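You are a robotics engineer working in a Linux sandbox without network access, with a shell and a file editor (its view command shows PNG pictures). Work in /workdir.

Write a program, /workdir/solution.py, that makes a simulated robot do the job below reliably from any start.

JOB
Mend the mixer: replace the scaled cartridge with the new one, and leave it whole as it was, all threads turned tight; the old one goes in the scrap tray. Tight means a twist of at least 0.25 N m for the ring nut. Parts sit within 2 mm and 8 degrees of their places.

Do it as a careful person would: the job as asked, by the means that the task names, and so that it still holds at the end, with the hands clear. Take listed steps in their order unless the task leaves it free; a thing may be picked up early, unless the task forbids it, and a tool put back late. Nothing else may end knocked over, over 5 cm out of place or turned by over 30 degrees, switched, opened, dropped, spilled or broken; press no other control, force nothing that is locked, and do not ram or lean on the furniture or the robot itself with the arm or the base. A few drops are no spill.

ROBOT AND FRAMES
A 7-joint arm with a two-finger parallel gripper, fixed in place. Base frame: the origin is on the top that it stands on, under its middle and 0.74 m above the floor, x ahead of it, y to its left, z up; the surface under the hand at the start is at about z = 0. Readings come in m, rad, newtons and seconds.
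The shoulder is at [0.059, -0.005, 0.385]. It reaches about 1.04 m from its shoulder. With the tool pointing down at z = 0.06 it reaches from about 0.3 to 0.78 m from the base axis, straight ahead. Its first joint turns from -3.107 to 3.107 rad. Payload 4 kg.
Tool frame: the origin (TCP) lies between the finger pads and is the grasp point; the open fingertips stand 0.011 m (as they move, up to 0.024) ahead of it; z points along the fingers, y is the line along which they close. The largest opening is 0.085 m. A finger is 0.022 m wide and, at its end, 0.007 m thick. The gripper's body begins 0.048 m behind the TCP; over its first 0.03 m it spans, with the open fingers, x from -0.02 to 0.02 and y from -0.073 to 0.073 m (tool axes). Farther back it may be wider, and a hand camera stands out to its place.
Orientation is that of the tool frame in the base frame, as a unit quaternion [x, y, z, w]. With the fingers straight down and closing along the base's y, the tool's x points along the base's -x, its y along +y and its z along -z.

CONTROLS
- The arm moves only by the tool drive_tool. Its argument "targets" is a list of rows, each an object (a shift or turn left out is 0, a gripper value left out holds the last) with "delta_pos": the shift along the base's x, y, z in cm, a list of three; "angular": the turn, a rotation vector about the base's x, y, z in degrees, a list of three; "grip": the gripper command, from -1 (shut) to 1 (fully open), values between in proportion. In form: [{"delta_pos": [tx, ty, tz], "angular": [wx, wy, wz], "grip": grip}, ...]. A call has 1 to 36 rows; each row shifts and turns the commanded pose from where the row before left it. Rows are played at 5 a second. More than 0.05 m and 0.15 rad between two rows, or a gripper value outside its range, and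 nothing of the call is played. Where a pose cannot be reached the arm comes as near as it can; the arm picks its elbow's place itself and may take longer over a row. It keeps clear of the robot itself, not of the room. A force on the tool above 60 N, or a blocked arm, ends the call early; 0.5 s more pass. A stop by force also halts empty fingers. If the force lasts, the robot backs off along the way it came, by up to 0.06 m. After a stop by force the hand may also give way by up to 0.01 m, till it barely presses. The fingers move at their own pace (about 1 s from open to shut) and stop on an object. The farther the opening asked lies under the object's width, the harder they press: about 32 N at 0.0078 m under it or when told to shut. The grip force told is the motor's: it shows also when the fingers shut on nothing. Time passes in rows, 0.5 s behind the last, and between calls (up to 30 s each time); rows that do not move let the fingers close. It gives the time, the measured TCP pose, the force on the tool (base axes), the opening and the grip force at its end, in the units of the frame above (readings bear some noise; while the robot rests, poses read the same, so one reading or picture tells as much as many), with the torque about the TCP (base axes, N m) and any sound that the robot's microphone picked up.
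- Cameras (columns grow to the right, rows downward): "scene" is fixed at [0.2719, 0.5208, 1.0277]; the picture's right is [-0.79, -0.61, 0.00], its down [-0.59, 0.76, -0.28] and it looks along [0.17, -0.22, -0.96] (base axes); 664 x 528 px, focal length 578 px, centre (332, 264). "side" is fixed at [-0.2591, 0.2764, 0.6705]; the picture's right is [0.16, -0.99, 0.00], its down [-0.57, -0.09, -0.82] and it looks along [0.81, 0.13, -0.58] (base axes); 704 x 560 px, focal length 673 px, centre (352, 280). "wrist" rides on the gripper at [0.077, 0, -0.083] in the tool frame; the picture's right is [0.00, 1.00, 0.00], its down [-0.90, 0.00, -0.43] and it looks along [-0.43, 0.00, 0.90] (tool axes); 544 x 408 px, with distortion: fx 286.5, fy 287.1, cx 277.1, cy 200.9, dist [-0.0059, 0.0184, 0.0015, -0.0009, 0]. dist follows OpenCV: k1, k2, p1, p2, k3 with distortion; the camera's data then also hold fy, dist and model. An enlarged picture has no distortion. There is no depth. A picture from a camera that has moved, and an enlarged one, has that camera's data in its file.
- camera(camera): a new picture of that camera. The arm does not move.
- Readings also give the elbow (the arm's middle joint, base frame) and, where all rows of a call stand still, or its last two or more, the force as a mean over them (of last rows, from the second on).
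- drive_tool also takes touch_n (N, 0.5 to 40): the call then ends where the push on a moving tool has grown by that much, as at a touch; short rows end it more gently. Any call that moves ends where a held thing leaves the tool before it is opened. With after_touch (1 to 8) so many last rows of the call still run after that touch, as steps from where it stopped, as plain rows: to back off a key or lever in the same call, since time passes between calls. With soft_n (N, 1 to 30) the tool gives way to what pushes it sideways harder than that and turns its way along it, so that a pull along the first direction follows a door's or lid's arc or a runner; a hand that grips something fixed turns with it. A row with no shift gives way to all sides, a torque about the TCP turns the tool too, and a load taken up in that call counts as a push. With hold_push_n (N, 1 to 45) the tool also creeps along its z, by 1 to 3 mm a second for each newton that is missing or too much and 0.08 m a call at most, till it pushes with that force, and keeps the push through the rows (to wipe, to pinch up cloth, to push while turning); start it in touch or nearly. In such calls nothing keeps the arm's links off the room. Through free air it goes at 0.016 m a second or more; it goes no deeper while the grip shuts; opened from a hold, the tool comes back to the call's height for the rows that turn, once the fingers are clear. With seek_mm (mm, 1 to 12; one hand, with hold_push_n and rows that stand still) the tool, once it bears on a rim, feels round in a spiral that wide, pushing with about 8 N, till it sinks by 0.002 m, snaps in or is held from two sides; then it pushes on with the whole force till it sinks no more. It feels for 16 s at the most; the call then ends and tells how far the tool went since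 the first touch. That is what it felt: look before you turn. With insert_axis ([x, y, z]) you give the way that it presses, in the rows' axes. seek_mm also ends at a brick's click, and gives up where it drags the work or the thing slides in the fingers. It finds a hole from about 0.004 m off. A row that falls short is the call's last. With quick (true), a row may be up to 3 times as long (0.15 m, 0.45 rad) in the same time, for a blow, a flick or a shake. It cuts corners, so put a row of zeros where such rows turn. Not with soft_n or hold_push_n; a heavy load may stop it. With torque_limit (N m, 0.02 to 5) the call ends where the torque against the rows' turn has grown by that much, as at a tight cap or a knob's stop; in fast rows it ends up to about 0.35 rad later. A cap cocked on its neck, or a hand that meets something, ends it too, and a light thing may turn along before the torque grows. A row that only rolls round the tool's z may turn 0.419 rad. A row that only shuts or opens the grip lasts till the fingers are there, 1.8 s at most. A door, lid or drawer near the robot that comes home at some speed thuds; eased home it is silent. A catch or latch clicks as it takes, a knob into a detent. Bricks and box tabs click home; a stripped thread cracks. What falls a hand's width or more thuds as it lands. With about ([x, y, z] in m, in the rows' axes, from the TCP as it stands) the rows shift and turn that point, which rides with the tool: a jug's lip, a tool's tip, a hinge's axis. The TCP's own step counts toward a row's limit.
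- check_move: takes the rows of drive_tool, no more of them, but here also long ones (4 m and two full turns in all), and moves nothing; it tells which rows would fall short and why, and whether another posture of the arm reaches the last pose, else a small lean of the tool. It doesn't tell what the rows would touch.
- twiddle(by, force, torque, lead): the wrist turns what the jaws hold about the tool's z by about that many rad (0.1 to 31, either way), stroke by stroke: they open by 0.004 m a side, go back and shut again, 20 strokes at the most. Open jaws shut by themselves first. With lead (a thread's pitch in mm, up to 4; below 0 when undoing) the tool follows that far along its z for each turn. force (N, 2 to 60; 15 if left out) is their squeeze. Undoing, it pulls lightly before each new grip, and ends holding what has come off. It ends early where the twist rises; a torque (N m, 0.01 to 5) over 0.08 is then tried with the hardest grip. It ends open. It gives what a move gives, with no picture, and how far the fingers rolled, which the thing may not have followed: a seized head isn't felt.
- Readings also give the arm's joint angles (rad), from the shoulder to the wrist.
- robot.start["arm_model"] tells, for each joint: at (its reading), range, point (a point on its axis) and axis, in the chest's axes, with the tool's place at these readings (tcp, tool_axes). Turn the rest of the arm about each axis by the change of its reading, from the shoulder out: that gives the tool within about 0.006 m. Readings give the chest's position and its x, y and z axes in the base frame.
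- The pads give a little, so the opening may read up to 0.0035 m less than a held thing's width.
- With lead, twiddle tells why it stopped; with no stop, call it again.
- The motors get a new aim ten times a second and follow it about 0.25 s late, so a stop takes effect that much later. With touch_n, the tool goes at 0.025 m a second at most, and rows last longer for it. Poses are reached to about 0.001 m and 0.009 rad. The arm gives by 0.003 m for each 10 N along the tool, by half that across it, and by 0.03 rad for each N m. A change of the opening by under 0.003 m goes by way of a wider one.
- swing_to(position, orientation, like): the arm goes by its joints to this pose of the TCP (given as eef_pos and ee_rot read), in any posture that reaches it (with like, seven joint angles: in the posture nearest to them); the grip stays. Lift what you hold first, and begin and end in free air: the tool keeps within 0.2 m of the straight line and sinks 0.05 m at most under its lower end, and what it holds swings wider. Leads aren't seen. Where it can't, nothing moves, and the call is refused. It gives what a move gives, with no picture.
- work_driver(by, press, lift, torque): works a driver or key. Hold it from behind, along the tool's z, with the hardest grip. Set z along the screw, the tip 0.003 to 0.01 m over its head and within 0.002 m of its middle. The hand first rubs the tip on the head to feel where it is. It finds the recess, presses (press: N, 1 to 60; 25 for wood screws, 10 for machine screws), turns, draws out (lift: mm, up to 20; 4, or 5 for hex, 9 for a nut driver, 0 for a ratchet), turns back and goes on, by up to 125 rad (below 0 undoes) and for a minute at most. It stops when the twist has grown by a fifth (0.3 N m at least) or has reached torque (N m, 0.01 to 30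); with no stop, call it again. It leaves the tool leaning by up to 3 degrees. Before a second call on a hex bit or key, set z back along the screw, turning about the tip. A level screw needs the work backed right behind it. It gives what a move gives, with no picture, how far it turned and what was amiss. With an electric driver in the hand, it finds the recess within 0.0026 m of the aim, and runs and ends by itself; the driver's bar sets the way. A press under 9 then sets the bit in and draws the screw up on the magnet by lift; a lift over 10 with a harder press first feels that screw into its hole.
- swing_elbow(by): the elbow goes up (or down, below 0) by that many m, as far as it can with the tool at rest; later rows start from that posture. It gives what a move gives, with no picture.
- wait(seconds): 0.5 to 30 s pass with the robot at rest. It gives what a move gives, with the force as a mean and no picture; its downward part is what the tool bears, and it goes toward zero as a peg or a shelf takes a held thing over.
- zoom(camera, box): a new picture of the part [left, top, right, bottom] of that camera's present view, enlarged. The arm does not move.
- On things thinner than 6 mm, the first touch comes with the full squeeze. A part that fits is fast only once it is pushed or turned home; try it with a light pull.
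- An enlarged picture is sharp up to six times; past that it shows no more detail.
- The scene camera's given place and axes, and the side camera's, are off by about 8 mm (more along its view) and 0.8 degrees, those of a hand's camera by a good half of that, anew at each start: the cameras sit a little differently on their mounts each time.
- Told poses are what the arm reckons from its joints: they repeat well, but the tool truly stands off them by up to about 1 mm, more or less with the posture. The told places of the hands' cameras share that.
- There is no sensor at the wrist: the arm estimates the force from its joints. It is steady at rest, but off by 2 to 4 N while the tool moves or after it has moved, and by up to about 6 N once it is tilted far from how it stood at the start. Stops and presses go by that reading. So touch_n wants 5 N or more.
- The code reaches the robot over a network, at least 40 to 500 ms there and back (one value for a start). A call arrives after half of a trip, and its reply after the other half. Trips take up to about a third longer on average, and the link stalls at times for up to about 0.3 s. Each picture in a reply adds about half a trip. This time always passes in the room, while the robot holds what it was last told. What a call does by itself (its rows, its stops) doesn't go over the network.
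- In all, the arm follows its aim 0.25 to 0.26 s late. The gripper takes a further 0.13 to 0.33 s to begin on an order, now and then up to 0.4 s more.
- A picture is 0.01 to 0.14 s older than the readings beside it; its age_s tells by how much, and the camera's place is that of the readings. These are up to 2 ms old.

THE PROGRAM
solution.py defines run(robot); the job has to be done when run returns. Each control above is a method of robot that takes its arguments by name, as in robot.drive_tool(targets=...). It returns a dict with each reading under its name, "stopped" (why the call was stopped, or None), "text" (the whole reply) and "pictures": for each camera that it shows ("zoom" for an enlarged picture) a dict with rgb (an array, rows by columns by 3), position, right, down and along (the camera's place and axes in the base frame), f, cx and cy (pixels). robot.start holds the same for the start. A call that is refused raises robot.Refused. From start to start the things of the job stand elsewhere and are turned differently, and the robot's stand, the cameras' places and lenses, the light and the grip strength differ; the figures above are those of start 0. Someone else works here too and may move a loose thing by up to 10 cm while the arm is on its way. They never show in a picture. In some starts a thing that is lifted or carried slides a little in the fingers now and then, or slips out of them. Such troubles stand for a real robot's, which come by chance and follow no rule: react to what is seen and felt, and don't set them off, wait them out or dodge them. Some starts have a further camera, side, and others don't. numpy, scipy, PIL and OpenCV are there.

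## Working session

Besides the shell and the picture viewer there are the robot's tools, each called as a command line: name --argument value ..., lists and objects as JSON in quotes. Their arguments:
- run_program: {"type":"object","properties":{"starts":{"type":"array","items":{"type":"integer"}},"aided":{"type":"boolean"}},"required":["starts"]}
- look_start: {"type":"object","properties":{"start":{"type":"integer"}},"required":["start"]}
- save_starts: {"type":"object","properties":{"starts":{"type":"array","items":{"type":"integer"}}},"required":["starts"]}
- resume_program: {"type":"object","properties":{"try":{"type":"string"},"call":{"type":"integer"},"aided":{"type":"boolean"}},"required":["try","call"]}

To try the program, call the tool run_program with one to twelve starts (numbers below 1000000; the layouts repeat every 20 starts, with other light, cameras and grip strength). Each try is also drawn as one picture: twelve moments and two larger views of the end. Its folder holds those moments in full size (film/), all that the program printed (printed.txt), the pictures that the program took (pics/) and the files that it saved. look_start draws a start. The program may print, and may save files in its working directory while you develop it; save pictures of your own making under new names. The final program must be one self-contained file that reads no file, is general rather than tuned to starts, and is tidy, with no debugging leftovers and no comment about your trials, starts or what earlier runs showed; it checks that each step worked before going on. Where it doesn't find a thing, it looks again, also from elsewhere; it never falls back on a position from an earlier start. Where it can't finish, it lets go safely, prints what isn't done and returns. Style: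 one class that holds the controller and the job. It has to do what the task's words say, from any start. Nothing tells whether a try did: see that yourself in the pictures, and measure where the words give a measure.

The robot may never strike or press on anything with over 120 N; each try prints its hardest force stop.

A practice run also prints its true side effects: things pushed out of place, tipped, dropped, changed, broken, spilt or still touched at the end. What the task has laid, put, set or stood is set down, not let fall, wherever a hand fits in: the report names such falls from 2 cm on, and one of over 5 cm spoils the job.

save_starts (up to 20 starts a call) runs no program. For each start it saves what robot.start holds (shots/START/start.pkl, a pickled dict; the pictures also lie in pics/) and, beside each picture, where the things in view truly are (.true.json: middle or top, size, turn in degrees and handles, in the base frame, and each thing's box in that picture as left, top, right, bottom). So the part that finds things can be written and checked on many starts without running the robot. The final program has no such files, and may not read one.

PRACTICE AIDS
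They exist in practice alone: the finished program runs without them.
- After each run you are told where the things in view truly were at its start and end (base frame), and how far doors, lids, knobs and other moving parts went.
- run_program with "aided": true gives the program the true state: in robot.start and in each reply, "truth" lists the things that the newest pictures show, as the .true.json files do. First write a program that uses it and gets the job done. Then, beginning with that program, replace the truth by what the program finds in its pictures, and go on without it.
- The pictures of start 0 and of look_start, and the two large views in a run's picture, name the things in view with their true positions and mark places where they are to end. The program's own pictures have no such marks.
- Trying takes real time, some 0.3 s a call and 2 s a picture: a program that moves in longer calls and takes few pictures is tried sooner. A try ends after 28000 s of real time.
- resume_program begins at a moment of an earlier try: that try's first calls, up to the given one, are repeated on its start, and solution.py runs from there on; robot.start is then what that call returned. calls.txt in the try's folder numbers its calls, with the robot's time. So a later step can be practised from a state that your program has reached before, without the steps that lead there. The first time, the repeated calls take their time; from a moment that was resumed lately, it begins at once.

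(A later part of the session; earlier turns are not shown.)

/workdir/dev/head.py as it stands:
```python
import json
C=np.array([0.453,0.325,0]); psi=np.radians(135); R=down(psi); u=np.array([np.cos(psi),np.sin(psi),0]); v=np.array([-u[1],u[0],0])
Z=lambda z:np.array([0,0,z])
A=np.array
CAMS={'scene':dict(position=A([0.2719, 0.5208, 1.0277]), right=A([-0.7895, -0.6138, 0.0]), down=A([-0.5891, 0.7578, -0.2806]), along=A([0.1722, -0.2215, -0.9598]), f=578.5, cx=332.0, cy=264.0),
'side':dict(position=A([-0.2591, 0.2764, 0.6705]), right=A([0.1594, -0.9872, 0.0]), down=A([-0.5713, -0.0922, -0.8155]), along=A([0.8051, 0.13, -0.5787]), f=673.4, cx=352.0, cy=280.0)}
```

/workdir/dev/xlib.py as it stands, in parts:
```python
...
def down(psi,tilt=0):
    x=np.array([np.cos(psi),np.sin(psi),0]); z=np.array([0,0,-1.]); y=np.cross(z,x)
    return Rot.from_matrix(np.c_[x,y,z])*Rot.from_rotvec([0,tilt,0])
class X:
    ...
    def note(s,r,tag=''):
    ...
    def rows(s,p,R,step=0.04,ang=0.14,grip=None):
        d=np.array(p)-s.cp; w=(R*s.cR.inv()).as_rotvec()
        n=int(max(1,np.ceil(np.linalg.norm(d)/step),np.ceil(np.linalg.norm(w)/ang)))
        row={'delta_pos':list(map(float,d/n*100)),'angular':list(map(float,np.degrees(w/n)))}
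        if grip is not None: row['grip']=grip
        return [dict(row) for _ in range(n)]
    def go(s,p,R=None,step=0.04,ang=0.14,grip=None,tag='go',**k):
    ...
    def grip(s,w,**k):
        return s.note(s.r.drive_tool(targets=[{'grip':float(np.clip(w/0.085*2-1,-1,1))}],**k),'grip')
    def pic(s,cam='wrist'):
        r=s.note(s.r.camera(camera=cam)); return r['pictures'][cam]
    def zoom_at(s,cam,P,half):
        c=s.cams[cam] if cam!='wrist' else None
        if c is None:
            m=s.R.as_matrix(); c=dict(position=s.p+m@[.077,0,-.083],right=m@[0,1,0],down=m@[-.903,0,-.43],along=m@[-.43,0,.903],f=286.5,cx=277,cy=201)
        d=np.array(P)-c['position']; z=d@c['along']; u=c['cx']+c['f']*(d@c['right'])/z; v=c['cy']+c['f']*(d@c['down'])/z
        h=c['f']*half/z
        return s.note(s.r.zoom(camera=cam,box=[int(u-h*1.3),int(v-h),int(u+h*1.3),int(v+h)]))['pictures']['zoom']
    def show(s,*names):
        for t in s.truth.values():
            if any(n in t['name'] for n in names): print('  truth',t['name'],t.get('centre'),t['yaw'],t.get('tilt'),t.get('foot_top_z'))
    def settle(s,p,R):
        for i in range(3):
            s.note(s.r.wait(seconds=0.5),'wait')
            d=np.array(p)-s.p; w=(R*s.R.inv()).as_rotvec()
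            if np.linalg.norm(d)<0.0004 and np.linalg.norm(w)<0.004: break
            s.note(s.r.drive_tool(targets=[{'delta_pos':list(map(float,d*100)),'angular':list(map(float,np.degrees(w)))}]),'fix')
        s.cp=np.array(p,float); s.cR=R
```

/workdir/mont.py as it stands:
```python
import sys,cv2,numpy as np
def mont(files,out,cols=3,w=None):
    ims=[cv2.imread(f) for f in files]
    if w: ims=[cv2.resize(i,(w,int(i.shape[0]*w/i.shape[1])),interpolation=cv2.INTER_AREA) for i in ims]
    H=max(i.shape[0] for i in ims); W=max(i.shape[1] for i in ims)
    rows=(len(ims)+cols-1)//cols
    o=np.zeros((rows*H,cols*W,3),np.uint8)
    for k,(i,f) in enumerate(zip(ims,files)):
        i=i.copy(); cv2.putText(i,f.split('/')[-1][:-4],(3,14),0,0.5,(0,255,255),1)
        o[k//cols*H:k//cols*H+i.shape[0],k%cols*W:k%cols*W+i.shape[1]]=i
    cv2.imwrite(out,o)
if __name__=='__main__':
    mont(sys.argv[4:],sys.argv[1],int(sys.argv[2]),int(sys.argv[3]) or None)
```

resume_program --try "004_start0" --call 35 --aided true

```text
start 0: the program ran to its end; ended at 337 s after 19 calls; force stops 0; side effects: none; picture: runs/005_start0/film.png
truly, at the start (base frame, m): new cartridge middle [0.242, 0.16, 0.04], turned 112.0 degrees; tap lever middle [0.429, 0.349, 0.146], turned -135.0 degrees; dome cover middle [0.453, 0.325, 0.114], turned -135.0 degrees; mixer scrap top [0.615, 0.544, 0.004], turned -135.0 degrees; leaflet middle [0.651, 0.121, 0.133], turned -132.0 degrees
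truly, at the end (base frame, m): new cartridge middle [0.242, 0.16, 0.04], turned 112.0 degrees; tap lever middle [0.261, 0.349, 0.016], turned -135.0 degrees; ring nut middle [0.453, 0.325, 0.112], turned -23.0 degrees; dome cover middle [0.432, 0.489, 0.016], turned -135.0 degrees; scaled cartridge middle [0.453, 0.325, 0.115], turned -135.0 degrees; mixer scrap top [0.615, 0.544, 0.004], turned -135.0 degrees; leaflet middle [0.651, 0.121, 0.133], turned -132.0 degrees; scrap tray middle [0.615, 0.544, 0.018], turned -135.0 degrees
[-1.1, 2.5, 1.5] T=[-0.26, -0.13, 0.02] w=0.0851 ff=0.1 j7=1.306 stop=
go t=52.4 p=[0.4533 0.3261 0.1231] psi=134.8 lean=0.3 F=[-0.3, 1.0, 1.1] T=[-0.02, -0.1, 0.12] w=0.0592 ff=0.1 j7=1.264 stop=
wait t=53.5 p=[0.4534 0.3261 0.1233] psi=134.8 lean=0.3 F=[-0.5, 1.0, 0.9] T=[-0.02, -0.14, 0.14] w=0.0592 ff=0.1 j7=1.264 stop=
fix t=54.3 p=[0.4532 0.3245 0.1219] psi=134.8 lean=0.3 F=[0.1, 1.7, 1.6] T=[-0.12, 0.01, 0.04] w=0.0592 ff=0.1 j7=1.264 stop=
wait t=55.4 p=[0.4532 0.3247 0.122 ] psi=134.8 lean=0.3 F=[0.1, 1.3, 1.6] T=[-0.05, 0.01, 0.05] w=0.0592 ff=0.0 j7=1.264 stop=
fix t=56.2 p=[0.4531 0.3251 0.1236] psi=135.3 lean=0.3 F=[-0.2, 0.5, 1.8] T=[0.0, -0.09, 0.01] w=0.0592 ff=0.2 j7=1.278 stop=
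wait t=57.4 p=[0.4529 0.3252 0.1235] psi=135.3 lean=0.4 F=[-0.4, 1.0, 1.9] T=[-0.04, -0.13, 0.06] w=0.0592 ff=0.0 j7=1.278 stop=
fix t=58.2 p=[0.4528 0.3248 0.1232] psi=134.8 lean=0.4 F=[-0.6, 1.3, 2.0] T=[-0.09, -0.12, 0.03] w=0.0592 ff=0.0 j7=1.265 stop=
twiddle t=100.1 p=[0.4523 0.3249 0.1242] psi=134.7 lean=1.1 F=[0.1, 0.7, 1.1] T=[0.0, 0.03, 0.0] w=0.07 ff=0.1 j7=1.22 stop=
   > fingers rolled: -6.283
   > strokes: 4
  truth ring nut [0.453, 0.325, 0.109] -136.0 0 [0.1, 0.118]
twiddle t=143.3 p=[0.452  0.3249 0.1255] psi=134.7 lean=1.7 F=[0.3, 0.8, 2.4] T=[-0.16, 0.08, 0.04] w=0.07 ff=0.0 j7=1.199 stop=
   > fingers rolled: -6.283
   > strokes: 4
  truth ring nut [0.453, 0.325, 0.111] -135.0 0 [0.102, 0.119]
twiddle t=187.1 p=[0.4526 0.3246 0.1286] psi=134.3 lean=1.4 F=[-0.1, 1.4, 1.4] T=[-0.11, 0.06, 0.15] w=0.07 ff=0.1 j7=1.189 stop=
   > fingers rolled: -6.283
   > strokes: 4
  truth ring nut [0.453, 0.325, 0.112] -136.0 0 [0.103, 0.121]
twiddle t=233.4 p=[0.452  0.3252 0.1303] psi=132.4 lean=1.7 F=[2.0, 0.5, 2.1] T=[-0.03, 0.35, -0.05] w=0.07 ff=0.0 j7=1.154 stop=
   > fingers rolled: -6.283
   > strokes: 4
  truth ring nut [0.453, 0.325, 0.112] -23.0 0 [0.103, 0.121]
twiddle t=288.9 p=[0.4521 0.325  0.1335] psi=113.5 lean=1.7 F=[1.3, 1.3, 2.0] T=[-0.17, 0.21, 0.04] w=0.07 ff=0.1 j7=0.892 stop=it turns too hard, or the strokes slip, at about 0.74 N m
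   > fingers rolled: -5.55
   > strokes: 5
   > stopped: it turns too hard, or the strokes slip, at about 0.74 N m
  truth ring nut [0.453, 0.325, 0.112] -24.0 0 [0.103, 0.121]
twiddle t=336.3 p=[0.4514 0.3264 0.136 ] psi=110.4 lean=2.0 F=[-0.8, 1.2, 1.4] T=[-0.13, -0.07, 0.0] w=0.07 ff=0.1 j7=0.841 stop=
   > fingers rolled: -6.283
   > strokes: 4
  truth ring nut [0.453, 0.325, 0.112] -23.0 0 [0.103, 0.121]
```

```bash
cd /workdir; ls runs/005_start0/pics/*.png | xargs -n1 basename | tr '\n' ' '; python3 mont.py pics/m.png 3 560 $(ls runs/005_start0/pics/*zoom.png | tail -n 6); tail -20 runs/005_start0/calls.txt
```

```text
058_zoom.png 061_zoom.png 064_zoom.png 067_zoom.png 070_zoom.png 073_zoom.png 35 50.8 s drive_tool
36 52.4 s drive_tool
37 53.5 s wait
38 54.3 s drive_tool
39 55.4 s wait
40 56.2 s drive_tool
41 57.4 s wait
42 58.2 s drive_tool
43 100.1 s twiddle
44 100.2 s zoom
45 143.3 s twiddle
46 143.4 s zoom
47 187.1 s twiddle
48 187.2 s zoom
49 233.4 s twiddle
50 233.5 s zoom
51 288.9 s twiddle
52 289.1 s zoom
53 336.3 s twiddle
54 336.4 s zoom
```

View /workdir/pics/m.png

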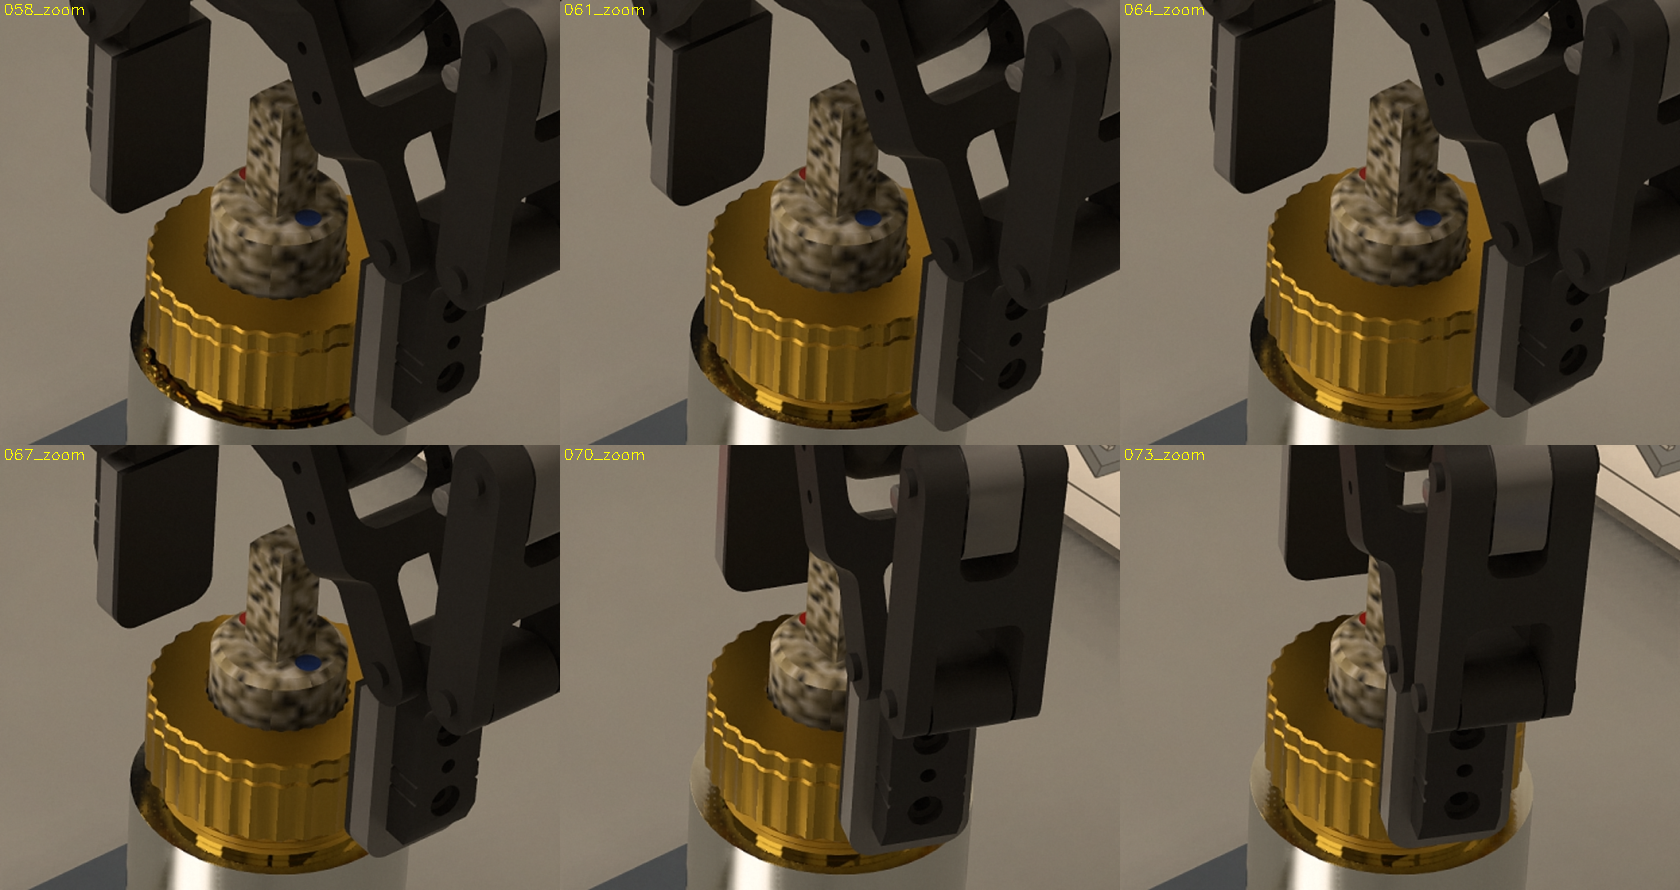

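```bash
cd /workdir; cat > dev/e4.py <<'EOF'
def run(robot):
    x=X(robot); x.cams=CAMS
    z=.1265
    x.go(C+Z(z),R,grip=0.4)
    x.settle(C+Z(z),R)
    x.grip(0)
    x.pic(); x.show('ring')
    for i in range(6):
        r=x.go(C+Z(z+.004),touch_n=12,step=.001,tag='pull')
        x.zoom_at('side',C+Z(.12),.04);x.show('ring')
        x.go(C+Z(z),step=.002)
        z+=.0015/12
        x.go(C+Z(z),down(psi+np.radians(30)*(i+1)),tag='turn')
    x.go(C+Z(z+.06),touch_n=12,step=.002,tag='pull')
    x.zoom_at('side',C+Z(.12),.04);x.show('ring')
EOF
cat dev/xlib.py dev/head.py dev/e4.py > solution.py
```

```text
(no output)
```

resume_program --try "005_start0" --call 47 --aided true

```text
start 0: the program ran to its end; ended at 229 s after 34 calls; force stops 0; side effects: mixer nut is still touched; picture: runs/006_start0/film.png
truly, at the start (base frame, m): new cartridge middle [0.242, 0.16, 0.04], turned 112.0 degrees; tap lever middle [0.429, 0.349, 0.146], turned -135.0 degrees; dome cover middle [0.453, 0.325, 0.114], turned -135.0 degrees; mixer scrap top [0.615, 0.544, 0.004], turned -135.0 degrees; leaflet middle [0.651, 0.121, 0.133], turned -132.0 degrees
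truly, at the end (base frame, m): new cartridge middle [0.242, 0.16, 0.04], turned 112.0 degrees; tap lever middle [0.261, 0.349, 0.016], turned -135.0 degrees; ring nut middle [0.453, 0.324, 0.172], turned 0.0 degrees; dome cover middle [0.432, 0.489, 0.016], turned -135.0 degrees; scaled cartridge middle [0.453, 0.325, 0.115], turned -135.0 degrees; mixer scrap top [0.615, 0.544, 0.004], turned -135.0 degrees; leaflet middle [0.651, 0.121, 0.133], turned -132.0 degrees; scrap tray middle [0.615, 0.544, 0.018], turned -135.0 degrees
0.1267] psi=164.8 lean=0.2 F=[0.3, 0.9, 2.3] T=[-0.17, 0.09, 0.06] w=0.0469 ff=31.0 j7=1.646 stop=
turn t=204.4 p=[0.4533 0.3248 0.1267] psi=-165.2 lean=0.1 F=[-0.5, 0.3, 1.1] T=[0.1, -0.1, 0.17] w=0.0469 ff=30.9 j7=2.084 stop=
pull t=206.0 p=[0.4533 0.3247 0.1299] psi=-165.3 lean=0.1 F=[0.1, -0.2, -0.8] T=[0.14, 0.02, 0.11] w=0.0469 ff=31.0 j7=2.086 stop=
  truth ring nut [0.453, 0.325, 0.115] -76.0 0 [0.106, 0.124]
go t=207.4 p=[0.4535 0.3251 0.1268] psi=-165.3 lean=0.1 F=[-0.4, -0.6, 1.1] T=[0.16, 0.02, 0.22] w=0.0469 ff=31.2 j7=2.082 stop=
turn t=208.9 p=[0.4533 0.3251 0.1269] psi=-135.2 lean=0.1 F=[0.7, 1.3, 2.3] T=[-0.17, 0.1, 0.04] w=0.0469 ff=30.7 j7=2.539 stop=
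pull t=210.5 p=[0.4532 0.3251 0.1306] psi=-135.2 lean=0.0 F=[0.5, 0.6, 0.5] T=[0.04, 0.18, 0.15] w=0.0469 ff=31.2 j7=2.541 stop=
  truth ring nut [0.453, 0.325, 0.116] -46.0 0 [0.107, 0.125]
go t=211.9 p=[0.4533 0.3253 0.1267] psi=-135.2 lean=0.0 F=[0.6, 1.1, 4.2] T=[-0.04, 0.16, 0.11] w=0.0469 ff=30.7 j7=2.538 stop=
turn t=213.3 p=[0.453  0.3251 0.1268] psi=-105.3 lean=0.2 F=[0.5, 1.1, 2.2] T=[-0.07, 0.12, 0.11] w=0.0469 ff=31.6 j7=3.005 stop=
pull t=214.9 p=[0.453  0.3249 0.1308] psi=-105.4 lean=0.2 F=[-0.1, 1.6, 0.1] T=[-0.2, 0.01, 0.11] w=0.0469 ff=30.8 j7=3.009 stop=
  truth ring nut [0.453, 0.325, 0.116] -16.0 0 [0.107, 0.125]
go t=216.4 p=[0.4532 0.3252 0.127 ] psi=-105.4 lean=0.2 F=[-1.3, 2.5, 2.9] T=[-0.09, -0.09, 0.13] w=0.0469 ff=31.1 j7=3.005 stop=
turn t=218.0 p=[0.4529 0.3252 0.127 ] psi=-89.8 lean=0.4 F=[-1.6, 2.8, 2.7] T=[-0.01, -0.16, 0.06] w=0.0469 ff=31.0 j7=3.053 stop=
   > out of reach, approached as far as the arm can: row 3 (row 3: joint 7 at its end (1 is at the shoulder); short by 0.0 m and 0.122 rad)
pull t=219.6 p=[0.4529 0.3244 0.13  ] psi=-89.8 lean=0.3 F=[-1.1, 2.4, 0.3] T=[-0.01, -0.17, 0.03] w=0.0469 ff=31.3 j7=3.054 stop=
  truth ring nut [0.453, 0.324, 0.115] 0.0 0 [0.107, 0.124]
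go t=221.0 p=[0.4528 0.3251 0.1269] psi=-89.8 lean=0.3 F=[-2.9, 2.0, 3.2] T=[-0.11, -0.12, 0.1] w=0.0469 ff=30.8 j7=3.054 stop=
turn t=221.9 p=[0.4528 0.3251 0.1269] psi=-89.8 lean=0.4 F=[-2.9, 2.2, 2.9] T=[-0.09, -0.11, 0.09] w=0.0469 ff=31.3 j7=3.054 stop=
   > out of reach, approached as far as the arm can: row 1 (row 1: joint 7 at its end (1 is at the shoulder); short by 0.0 m and 0.122 rad)
pull t=228.5 p=[0.4533 0.3241 0.1869] psi=-89.8 lean=0.3 F=[0.5, 1.2, 1.1] T=[-0.11, 0.03, 0.03] w=0.0469 ff=31.5 j7=3.056 stop=
  truth ring nut [0.453, 0.324, 0.172] 0.0 0 [0.163, 0.181]
```

```bash
cd /workdir; head -22 runs/006_start0/printed.txt | cut -c1-200; python3 mont.py pics/m.png 3 560 $(ls runs/006_start0/pics/*wrist.png | tail -n 1) $(ls runs/006_start0/pics/*zoom.png | tail -n 2); tail -2 runs/006_start0/calls.txt
```

```text
start t=187.1 p=[0.4521 0.3245 0.1286] psi=134.3 lean=1.4 F=[-0.1, 1.4, 1.4] T=[-0.11, 0.06, 0.15] w=0.07 ff=0.1 j7=1.189 stop=
   > fingers rolled: -6.283
   > strokes: 4
go t=188.4 p=[0.4533 0.3254 0.1266] psi=134.8 lean=0.3 F=[0.2, 0.8, 1.2] T=[0.02, 0.03, 0.16] w=0.0598 ff=0.0 j7=1.215 stop=
wait t=189.5 p=[0.4533 0.3254 0.1266] psi=134.8 lean=0.4 F=[0.3, 0.8, 1.2] T=[0.03, 0.06, 0.12] w=0.0598 ff=0.3 j7=1.215 stop=
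fix t=190.3 p=[0.4528 0.3249 0.1265] psi=135.3 lean=0.2 F=[-0.1, 1.7, 1.0] T=[-0.15, -0.01, 0.12] w=0.0598 ff=0.1 j7=1.227 stop=
wait t=191.4 p=[0.4527 0.3249 0.1264] psi=135.3 lean=0.2 F=[0.3, 1.9, 1.2] T=[-0.17, 0.04, 0.12] w=0.0598 ff=0.1 j7=1.227 stop=
fix t=192.2 p=[0.4533 0.3253 0.1264] psi=134.8 lean=0.3 F=[0.4, 1.3, 1.7] T=[-0.11, 0.03, 0.08] w=0.0598 ff=0.0 j7=1.22 stop=
wait t=193.4 p=[0.4533 0.3251 0.1265] psi=134.8 lean=0.1 F=[0.2, 1.4, 1.7] T=[-0.13, 0.0, 0.12] w=0.0598 ff=0.0 j7=1.22 stop=
grip t=195.3 p=[0.4529 0.3247 0.1266] psi=134.8 lean=0.3 F=[0.4, 0.9, 2.1] T=[-0.06, 0.1, 0.07] w=0.0469 ff=30.6 j7=1.222 stop=
  truth ring nut [0.453, 0.325, 0.112] -136.0 0 [0.103, 0.121]
pull t=197.1 p=[0.4529 0.3246 0.1267] psi=134.8 lean=0.3 F=[2.2, 3.0, -8.9] T=[-0.02, 0.02, 0.05] w=0.0469 ff=31.0 j7=1.222 stop=
  truth ring nut [0.453, 0.325, 0.112] -136.0 0 [0.103, 0.121]
go t=198.5 p=[0.4529 0.3247 0.1266] psi=134.8 lean=0.3 F=[-0.5, 0.5, 1.7] T=[-0.04, 0.1, 0.06] w=0.0469 ff=31.5 j7=1.222 stop=
turn t=199.9 p=[0.4533 0.3246 0.1267] psi=164.9 lean=0.2 F=[0.1, 0.7, 2.7] T=[-0.02, 0.0, -0.03] w=0.0469 ff=31.1 j7=1.648 stop=
pull t=201.6 p=[0.4532 0.3246 0.1296] psi=164.8 lean=0.1 F=[0.4, 0.3, 1.1] T=[0.0, -0.04, -0.09] w=0.0469 ff=31.0 j7=1.648 stop=
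  truth ring nut [0.453, 0.325, 0.115] -106.0 0 [0.106, 0.124]
go t=203.0 p=[0.4534 0.3246 0.1267] psi=164.8 lean=0.2 F=[0.3, 0.9, 2.3] T=[-0.17, 0.09, 0.06] w=0.0469 ff=31.0 j7=1.646 stop=
turn t=204.4 p=[0.4533 0.3248 0.1267] psi=-165.2 lean=0.1 F=[-0.5, 0.3, 1.1] T=[0.1, -0.1, 0.17] w=0.0469 ff=30.9 j7=2.084 stop=
pull t=206.0 p=[0.4533 0.3247 0.1299] psi=-165.3 lean=0.1 F=[0.1, -0.2, -0.8] T=[0.14, 0.02, 0.11] w=0.0469 ff=31.0 j7=2.086 stop=
  truth ring nut [0.453, 0.325, 0.115] -76.0 0 [0.106, 0.124]
go t=207.4 p=[0.4535 0.3251 0.1268] psi=-165.3 lean=0.1 F=[-0.4, -0.6, 1.1] T=[0.16, 0.02, 0.22] w=0.0469 ff=31.2 j7=2.082 stop=
80 228.5 s drive_tool
81 228.6 s zoom
```

View /workdir/pics/m.png

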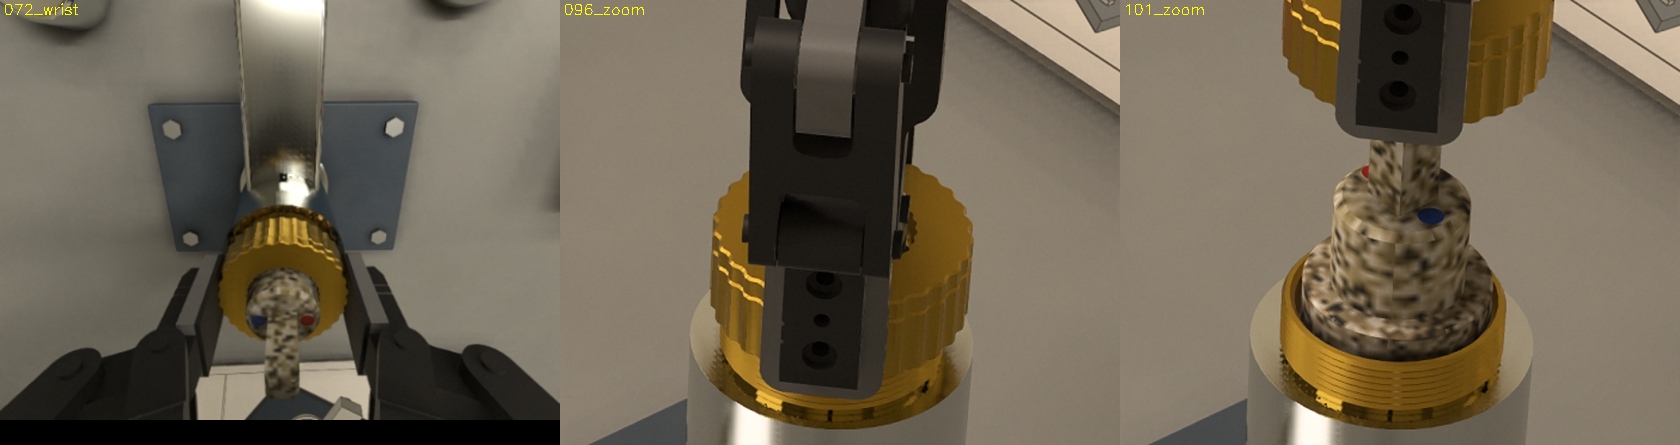

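```bash
cd /workdir; cat > dev/e5.py <<'EOF'
def run(robot):
    x=X(robot); x.cams=CAMS
    x.go(C+Z(.21),R)
    P=C+0.20*u-0.06*v
    x.go(P+Z(.21),R)
    x.go(P+Z(.04),R)
    x.go(P+Z(.01),R,step=.002,touch_n=6)
    x.grip(.07)
    x.go(P+Z(.1),R)
    x.zoom_at('wrist',P+Z(.01),.035)
    x.go(P+Z(.21),R)
    x.go(C+Z(.21),R,grip=0)
    x.go(C+Z(.157),R)
    x.settle(C+Z(.157),R)
    x.zoom_at('wrist',C+Z(.13),.035)
    x.grip(0)
    x.zoom_at('side',C+Z(.13),.04);x.show('scaled')
    x.go(C+Z(.162),step=.001,touch_n=20)
    x.go(C+Z(.2),step=.003,touch_n=20)
    x.go(C+Z(.24),step=.01)
    x.zoom_at('wrist',C+Z(.21),.05)
    x.zoom_at('wrist',C+Z(.10),.035)
    x.zoom_at('side',C+Z(.15),.07);x.show('scaled')
    x.go(C+Z(.24)-0.077*u)
    x.zoom_at('wrist',C+Z(.09),.035)
    x.go(C+Z(.3)+0.1*u)
    # show underside to the side camera
    Rt=Rot.from_rotvec([0,np.radians(100),0])*down(np.radians(180))
    x.note(robot.check_move(targets=x.rows(C+Z(.3)+.1*u,Rt)))
    x.go(C+Z(.3)+0.1*u,down(np.radians(180)))
    x.go(C+Z(.3)+0.1*u,Rot.from_rotvec([0,np.radians(60),0])*down(np.radians(180)))
    x.zoom_at('side',x.p+x.R.apply([0,0,.05]),.05)
EOF
cat dev/xlib.py dev/head.py dev/e5.py > solution.py
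```

```text
(no output)
```

resume_program --try "006_start0" --call 80 --aided true

```text
start 0: the program ran to its end; ended at 266 s after 29 calls; force stops 0; side effects: mixer old cartridge is still touched; picture: runs/007_start0/film.png
truly, at the start (base frame, m): new cartridge middle [0.242, 0.16, 0.04], turned 112.0 degrees; tap lever middle [0.429, 0.349, 0.146], turned -135.0 degrees; dome cover middle [0.453, 0.325, 0.114], turned -135.0 degrees; mixer scrap top [0.615, 0.544, 0.004], turned -135.0 degrees; leaflet middle [0.651, 0.121, 0.133], turned -132.0 degrees
truly, at the end (base frame, m): new cartridge middle [0.242, 0.16, 0.04], turned 112.0 degrees; tap lever middle [0.261, 0.349, 0.016], turned -135.0 degrees; ring nut middle [0.354, 0.51, 0.009], turned -130.0 degrees; dome cover middle [0.432, 0.489, 0.016], turned -135.0 degrees; scaled cartridge middle [0.349, 0.396, 0.274], turned -90.0 degrees; mixer scrap top [0.615, 0.544, 0.004], turned -135.0 degrees; scrap tray middle [0.615, 0.544, 0.018], turned -135.0 degrees; leaflet middle [0.651, 0.121, 0.133], turned -132.0 degrees
, 1.0, 2.2] T=[0.05, 0.03, -0.08] w=0.0707 ff=0.0 j7=0.571 stop=
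go t=243.1 p=[0.3535 0.5101 0.2102] psi=135.3 lean=0.1 F=[-0.5, 1.9, 1.4] T=[-0.17, 0.0, -0.02] w=0.0707 ff=0.1 j7=0.616 stop=
go t=245.0 p=[0.4531 0.326  0.2101] psi=135.3 lean=0.2 F=[-0.1, 2.5, 2.1] T=[-0.27, -0.01, -0.08] w=0.0427 ff=0.1 j7=0.771 stop=
go t=246.1 p=[0.4541 0.3264 0.1571] psi=135.3 lean=0.1 F=[-0.2, 0.8, 1.7] T=[0.08, -0.01, 0.14] w=0.0427 ff=0.0 j7=0.744 stop=
wait t=247.2 p=[0.4537 0.3265 0.157 ] psi=135.3 lean=0.1 F=[-0.1, 1.0, 1.9] T=[0.08, -0.05, 0.12] w=0.0427 ff=0.1 j7=0.744 stop=
fix t=248.0 p=[0.4527 0.3248 0.1569] psi=134.9 lean=0.1 F=[-0.3, 1.5, 1.7] T=[-0.02, -0.04, 0.0] w=0.0427 ff=0.0 j7=0.733 stop=
wait t=249.1 p=[0.4527 0.3249 0.1569] psi=134.9 lean=0.1 F=[-0.1, 1.4, 1.5] T=[-0.01, -0.02, 0.0] w=0.0427 ff=0.1 j7=0.733 stop=
grip t=250.9 p=[0.4527 0.3249 0.1569] psi=134.9 lean=0.1 F=[-0.3, 1.3, 1.5] T=[-0.03, -0.04, 0.02] w=0.0088 ff=31.7 j7=0.733 stop=
  truth scaled cartridge [0.453, 0.325, 0.115] -135.0 0 [0.075, 0.154]
go t=252.9 p=[0.4526 0.3248 0.1612] psi=134.9 lean=0.1 F=[-0.4, 1.3, -0.8] T=[-0.08, -0.11, -0.02] w=0.0088 ff=32.1 j7=0.735 stop=
go t=256.2 p=[0.4527 0.3252 0.2001] psi=134.9 lean=0.1 F=[0.3, 1.7, -0.1] T=[-0.18, -0.06, -0.08] w=0.0088 ff=31.5 j7=0.756 stop=
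go t=257.6 p=[0.453  0.3251 0.2398] psi=134.9 lean=0.1 F=[-0.9, 1.1, -0.3] T=[-0.09, -0.16, -0.07] w=0.0088 ff=31.9 j7=0.782 stop=
  truth scaled cartridge [0.454, 0.325, 0.197] -135.0 0 [0.158, 0.237]
go t=259.2 p=[0.5067 0.2708 0.2396] psi=134.9 lean=0.3 F=[-0.7, 2.0, 1.4] T=[-0.3, -0.03, -0.07] w=0.0088 ff=31.6 j7=0.951 stop=
go t=261.0 p=[0.3822 0.3957 0.2998] psi=134.9 lean=0.1 F=[0.6, 0.5, 1.3] T=[-0.09, 0.09, -0.08] w=0.0088 ff=31.2 j7=0.641 stop=
solution.py:15: RuntimeWarning: invalid value encountered in arccos
  print(f"{tag} t={r['t']:.1f} p={s.p} psi={np.degrees(np.arctan2(m[1,0],m[0,0])):.1f} lean={np.degrees(np.arccos(-m[2,2])):.1f} F={r['contact_force']} T={r['ft_torque']} w={r['gripper_width']} ff={r['finger_force']} j7={r['joint angles'][6]} stop={(r['stopped'] or '')[:150]}")
go t=262.9 p=[0.3823 0.3954 0.299 ] psi=179.8 lean=nan F=[0.0, 1.1, 1.7] T=[-0.12, 0.09, 0.06] w=0.0088 ff=32.0 j7=1.408 stop=
go t=265.7 p=[0.3824 0.3951 0.2996] psi=179.6 lean=53.4 F=[-1.5, 1.7, 3.3] T=[-0.17, -0.29, 0.11] w=0.0088 ff=32.3 j7=2.065 stop=
   > out of reach, approached as far as the arm can: row 8 (row 8: joint 6 at its end (1 is at the shoulder); short by 0.0 m and 0.122 rad)
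```

```bash
cd /workdir; head -8 runs/007_start0/printed.txt | cut -c1-130; python3 mont.py pics/m.png 4 500 $(ls runs/007_start0/pics/*zoom.png | tail -n 8); tail -12 runs/007_start0/calls.txt
```

```text
start t=228.5 p=[0.4531 0.324  0.1869] psi=-89.8 lean=0.2 F=[0.5, 1.2, 1.1] T=[-0.11, 0.03, 0.03] w=0.0469 ff=31.3 j7=3.056 stop=
go t=232.7 p=[0.4529 0.3265 0.2104] psi=135.3 lean=0.1 F=[0.6, 1.1, 1.1] T=[-0.15, 0.09, -0.03] w=0.0465 ff=30.9 j7=0.766 stop=
go t=234.5 p=[0.3543 0.5106 0.2105] psi=135.4 lean=0.1 F=[0.5, -0.7, 1.1] T=[0.26, 0.09, 0.01] w=0.0465 ff=30.2 j7=0.616 stop=
go t=236.2 p=[0.354  0.5098 0.0408] psi=135.4 lean=0.1 F=[0.3, 1.2, 1.7] T=[-0.08, 0.05, 0.12] w=0.0465 ff=30.6 j7=0.56 stop=
go t=239.2 p=[0.3543 0.5099 0.0236] psi=135.4 lean=0.0 F=[0.3, 1.9, 3.4] T=[-0.31, 0.12, 0.16] w=0.0465 ff=30.7 j7=0.564 stop=stop
grip t=240.6 p=[0.3543 0.5099 0.0236] psi=135.4 lean=0.1 F=[0.4, 2.0, 2.8] T=[-0.31, 0.02, 0.11] w=0.0707 ff=0.0 j7=0.564 stop=
go t=241.6 p=[0.3537 0.5097 0.1001] psi=135.3 lean=0.1 F=[0.3, 1.0, 2.2] T=[0.05, 0.03, -0.08] w=0.0707 ff=0.0 j7=0.571 stop=
go t=243.1 p=[0.3535 0.5101 0.2102] psi=135.3 lean=0.1 F=[-0.5, 1.9, 1.4] T=[-0.17, 0.0, -0.02] w=0.0707 ff=0.1 j7=0.616 stop=
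98 256.2 s drive_tool
99 257.6 s drive_tool
100 257.7 s zoom
101 257.9 s zoom
102 258.1 s zoom
103 259.2 s drive_tool
104 259.3 s zoom
105 261.0 s drive_tool
106 261.1 s check_move
107 262.9 s drive_tool
108 265.7 s drive_tool
109 265.8 s zoom
```

View /workdir/pics/m.png

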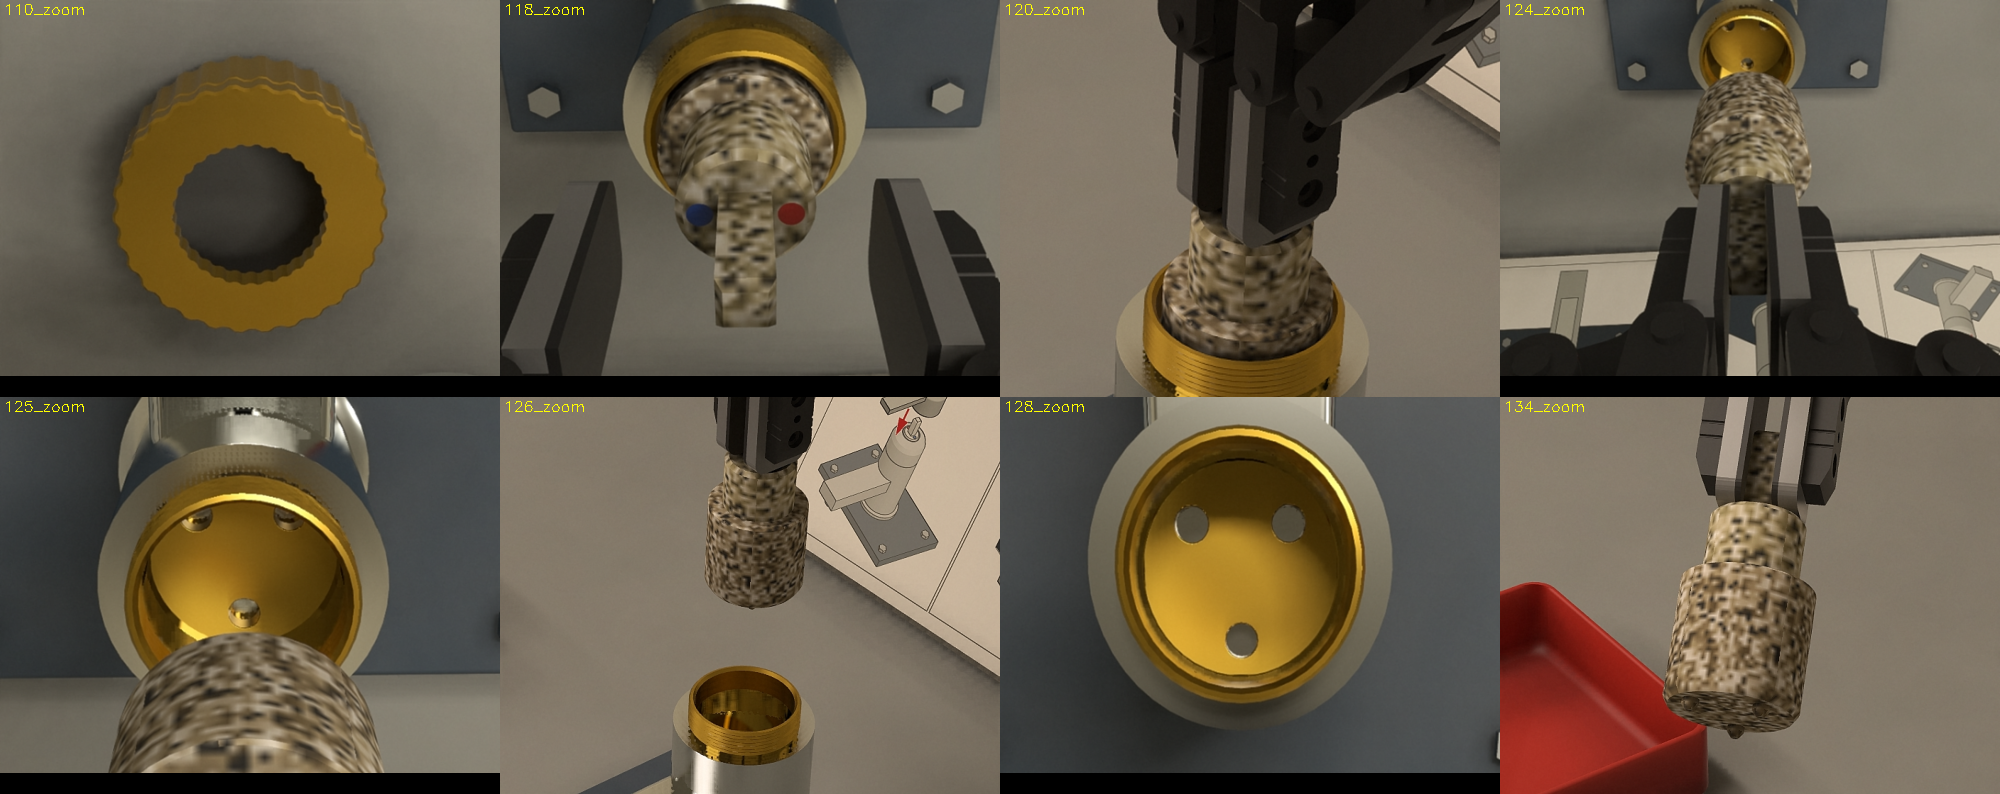

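```bash
cd /workdir; cat > dev/e6.py <<'EOF'
def run(robot):
    x=X(robot); x.cams=CAMS
    T=A([.615,.544,0])+0.02*v
    x.go(T+Z(.24),R)
    x.go(T+Z(.10),R)
    x.go(T+Z(.07),R,step=.002,touch_n=6)
    x.grip(.04)
    x.go(T+Z(.25),R)
    N=A([.242,.16,0]); Rn=down(np.radians(22))
    x.go(N+Z(.25),Rn)
    x.go(N+Z(.12),Rn)
    x.zoom_at('wrist',N+Z(.05),.035)
    x.go(N+Z(.082),Rn)
    x.settle(N+Z(.082),Rn)
    x.grip(0)
    x.go(N+Z(.22),Rn)
    x.go(C+Z(.22),R)
    x.go(C+Z(.20),R)
    x.settle(C+Z(.2),R)
    x.zoom_at('wrist',C+Z(.14),.04); x.show('new','scaled')
    x.go(C+Z(.15),step=.002,touch_n=10)
    x.zoom_at('wrist',C+Z(.14),.04); x.show('new')
    x.grip(.04)
    x.go(C+Z(.21),R)
    P=A([.354,.51,0])
    x.go(P+Z(.21),R,grip=.7)
    x.go(P+Z(.024),R)
    x.settle(P+Z(.024),R)
    x.grip(0)
    x.go(P+Z(.21),R)
    R1=down(psi+np.radians(90))
    x.go(C+Z(.21),R1)
    x.go(C+Z(.18),R1)
    x.settle(C+Z(.18),R1)
    x.zoom_at('wrist',C+Z(.16),.04); x.show('ring')
    x.go(C+Z(.11),step=.002,touch_n=8)
    x.zoom_at('side',C+Z(.12),.04); x.show('ring','new')
EOF
sed -i 's/np.arccos(-m\[2,2\])/np.arccos(min(1,-m[2,2]))/' dev/xlib.py
cat dev/xlib.py dev/head.py dev/e6.py > solution.py
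```

```text
(no output)
```

resume_program --try "007_start0" --call 99 --aided true

```text
start 0: the program crashed; ended at 279 s after 11 calls; force stops 0; side effects: none; picture: runs/008_start0/film.png
truly, at the start (base frame, m): new cartridge middle [0.242, 0.16, 0.04], turned 112.0 degrees; tap lever middle [0.429, 0.349, 0.146], turned -135.0 degrees; dome cover middle [0.453, 0.325, 0.114], turned -135.0 degrees; mixer scrap top [0.615, 0.544, 0.004], turned -135.0 degrees; leaflet middle [0.651, 0.121, 0.133], turned -132.0 degrees
truly, at the end (base frame, m): new cartridge middle [0.242, 0.16, 0.04], turned 112.0 degrees; tap lever middle [0.261, 0.349, 0.016], turned -135.0 degrees; ring nut middle [0.354, 0.51, 0.009], turned -135.0 degrees; dome cover middle [0.432, 0.489, 0.016], turned -135.0 degrees; scaled cartridge middle [0.608, 0.528, 0.021], turned -49.0 degrees; mixer scrap top [0.614, 0.543, 0.004], turned -135.0 degrees; leaflet middle [0.651, 0.121, 0.133], turned -132.0 degrees
.09] w=0.0088 ff=32.2 j7=1.567 stop=
   > out of reach, approached as far as the arm can: row 6 (row 6: joint 4 at its end (1 is at the shoulder); short by 0.004 m and 0.0 rad)
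go t=264.2 p=[0.579  0.4988 0.1127] psi=135.0 lean=0.4 F=[-1.0, -0.2, 20.6] T=[-0.62, 0.15, 0.09] w=0.0088 ff=31.5 j7=1.346 stop=
go t=265.6 p=[0.5787 0.4983 0.1129] psi=134.9 lean=0.2 F=[-0.6, 1.7, 5.0] T=[-0.41, 0.1, -0.07] w=0.0088 ff=31.9 j7=1.353 stop=stopped in row 4: the force on the tool changed by as much as was asked; the commanded pose now lies on the row's line, as far along as the tool got
grip t=267.3 p=[0.5774 0.4976 0.1123] psi=134.9 lean=0.2 F=[0.6, 2.4, 2.5] T=[-0.3, 0.08, 0.02] w=0.0399 ff=0.1 j7=1.342 stop=
go t=268.9 p=[0.5762 0.4968 0.2491] psi=135.0 lean=0.4 F=[-0.6, 1.2, 1.9] T=[-0.11, 0.02, -0.03] w=0.0399 ff=0.1 j7=1.562 stop=
go t=273.3 p=[0.2186 0.1274 0.2488] psi=21.8 lean=0.4 F=[0.3, 2.4, 0.9] T=[-0.12, -0.07, 0.07] w=0.0399 ff=0.1 j7=-0.667 stop=
go t=275.0 p=[0.2196 0.1278 0.1915] psi=21.9 lean=0.3 F=[-0.4, 0.9, 2.7] T=[-0.13, 0.01, 0.08] w=0.0399 ff=0.1 j7=-1.297 stop=
   > out of reach, approached as far as the arm can: row 2 (row 2: joint 4 at its end (1 is at the shoulder); short by 0.007 m and 0.0 rad)
go t=277.5 p=[0.221  0.1289 0.1828] psi=21.9 lean=0.7 F=[-1.2, 0.2, 2.0] T=[0.07, -0.25, 0.05] w=0.0399 ff=0.0 j7=-1.719 stop=
   > out of reach, approached as far as the arm can: row 1 (row 1: joint 4 at its end (1 is at the shoulder); short by 0.03 m and 0.0 rad)
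wait t=278.6 p=[0.2209 0.1289 0.1828] psi=21.9 lean=0.7 F=[-1.4, 0.2, 2.0] T=[0.1, -0.27, 0.05] w=0.0399 ff=0.0 j7=-1.719 stop=
Traceback (most recent call last):
  File "solution.py", line 77, in run
    x.settle(N+Z(.082),Rn)
    ~~~~~~~~^^^^^^^^^^^^^^
  File "solution.py", line 56, in settle
    s.note(s.r.drive_tool(targets=[{'delta_pos':list(map(float,d*100)),'angular':list(map(float,np.degrees(w)))}]),'fix')
           ~~~~~~~~~~~~~~^^^^^^^^^^^^^^^^^^^^^^^^^^^^^^^^^^^^^^^^^^^^^^^^^^^^^^^^^^^^^^^^^^^^^^^^^^^^^^^^^^^^^^^^^
Refused: row 1 steps farther than a row can; nothing moved
```

```bash
cd /workdir; grep -v '^wait\|^fix' runs/008_start0/printed.txt | cut -c1-135 | head -20; python3 mont.py pics/m.png 3 500 $(ls runs/008_start0/pics/*zoom.png | tail -n 5); tail -3 runs/008_start0/calls.txt
```

```text
start t=260.3 p=[0.4527 0.3242 0.239 ] psi=135.0 lean=0.2 F=[0.4, 0.9, 0.7] T=[-0.05, 0.07, 0.0] w=0.0088 ff=32.1 j7=0.78 stop=
go t=262.7 p=[0.5774 0.4978 0.239 ] psi=135.1 lean=0.2 F=[0.4, 1.4, 1.1] T=[-0.21, -0.06, 0.09] w=0.0088 ff=32.2 j7=1.567 stop=
   > out of reach, approached as far as the arm can: row 6 (row 6: joint 4 at its end (1 is at the shoulder); short by 0.004 m and 0.0 
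go t=264.2 p=[0.579  0.4988 0.1127] psi=135.0 lean=0.4 F=[-1.0, -0.2, 20.6] T=[-0.62, 0.15, 0.09] w=0.0088 ff=31.5 j7=1.346 stop=
go t=265.6 p=[0.5787 0.4983 0.1129] psi=134.9 lean=0.2 F=[-0.6, 1.7, 5.0] T=[-0.41, 0.1, -0.07] w=0.0088 ff=31.9 j7=1.353 stop=stopped 
grip t=267.3 p=[0.5774 0.4976 0.1123] psi=134.9 lean=0.2 F=[0.6, 2.4, 2.5] T=[-0.3, 0.08, 0.02] w=0.0399 ff=0.1 j7=1.342 stop=
go t=268.9 p=[0.5762 0.4968 0.2491] psi=135.0 lean=0.4 F=[-0.6, 1.2, 1.9] T=[-0.11, 0.02, -0.03] w=0.0399 ff=0.1 j7=1.562 stop=
go t=273.3 p=[0.2186 0.1274 0.2488] psi=21.8 lean=0.4 F=[0.3, 2.4, 0.9] T=[-0.12, -0.07, 0.07] w=0.0399 ff=0.1 j7=-0.667 stop=
go t=275.0 p=[0.2196 0.1278 0.1915] psi=21.9 lean=0.3 F=[-0.4, 0.9, 2.7] T=[-0.13, 0.01, 0.08] w=0.0399 ff=0.1 j7=-1.297 stop=
   > out of reach, approached as far as the arm can: row 2 (row 2: joint 4 at its end (1 is at the shoulder); short by 0.007 m and 0.0 
go t=277.5 p=[0.221  0.1289 0.1828] psi=21.9 lean=0.7 F=[-1.2, 0.2, 2.0] T=[0.07, -0.25, 0.05] w=0.0399 ff=0.0 j7=-1.719 stop=
   > out of reach, approached as far as the arm can: row 1 (row 1: joint 4 at its end (1 is at the shoulder); short by 0.03 m and 0.0 r
Traceback (most recent call last):
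  File "solution.py", line 77, in run
    x.settle(N+Z(.082),Rn)
    ~~~~~~~~^^^^^^^^^^^^^^
107 275.1 s zoom
108 277.5 s drive_tool
109 278.6 s wait
```

View /workdir/pics/m.png

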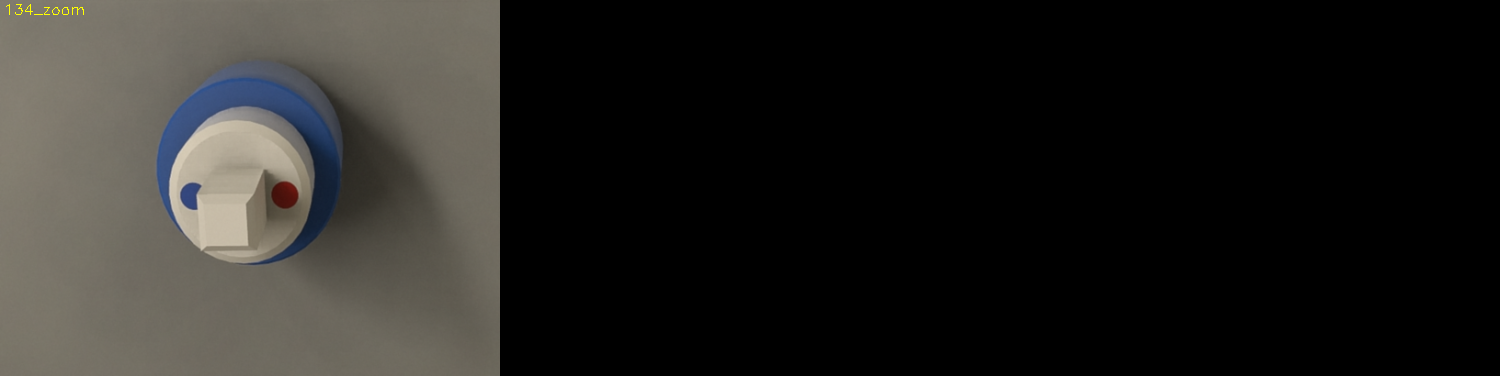

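```bash
cd /workdir; cat > dev/e6.py <<'EOF'
def run(robot):
    x=X(robot); x.cams=CAMS
    r=x.note(robot.swing_elbow(by=0.3),'elbow'); print(r['joint angles'],r['elbow'])
    x.settle(C+Z(.24),R)
    T=C-0.14*v
    x.go(T+Z(.24),R)
    x.go(T+Z(.10),R)
    x.go(T+Z(.07),R,step=.002,touch_n=6)
    x.grip(.04)
    x.go(T+Z(.25),R)
    N=A([.242,.16,0]); Rn=down(np.radians(22),np.radians(-15))
    print(Rn.as_matrix())
    r=x.go(N+Z(.25),Rn); print(r['joint angles'])
    r=x.go(N+Z(.12),Rn); print(r['joint angles'])
    x.zoom_at('wrist',N+Z(.05),.035)
    r=x.go(N+Z(.084),Rn); print(r['joint angles'])
    x.settle(N+Z(.084),Rn)
    x.grip(0)
    x.go(N+Z(.22),Rn)
    R2=down(psi,np.radians(-15))
    r=x.go(C+Z(.22),R2); print(r['joint angles'])
    x.go(C+Z(.20),R2)
    x.settle(C+Z(.2),R2)
    x.zoom_at('wrist',C+Z(.14),.04); x.show('new','scaled')
    x.go(C+Z(.15),step=.002,touch_n=10)
    x.zoom_at('wrist',C+Z(.14),.04); x.show('new')
    x.grip(.04)
    x.go(C+Z(.21),R2)
    P=A([.354,.51,0])
    x.go(P+Z(.21),R,grip=.7)
    x.go(P+Z(.024),R)
    x.settle(P+Z(.024),R)
    x.grip(0)
    x.go(P+Z(.21),R)
    R1=down(psi+np.radians(30))
    x.go(C+Z(.21),R1)
    x.go(C+Z(.18),R1)
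    x.settle(C+Z(.18),R1)
    x.zoom_at('wrist',C+Z(.16),.04); x.show('ring')
    x.go(C+Z(.11),step=.002,touch_n=8)
    x.zoom_at('side',C+Z(.12),.04); x.show('ring','new')
EOF
cat dev/xlib.py dev/head.py dev/e6.py > solution.py
```

```text
(no output)
```

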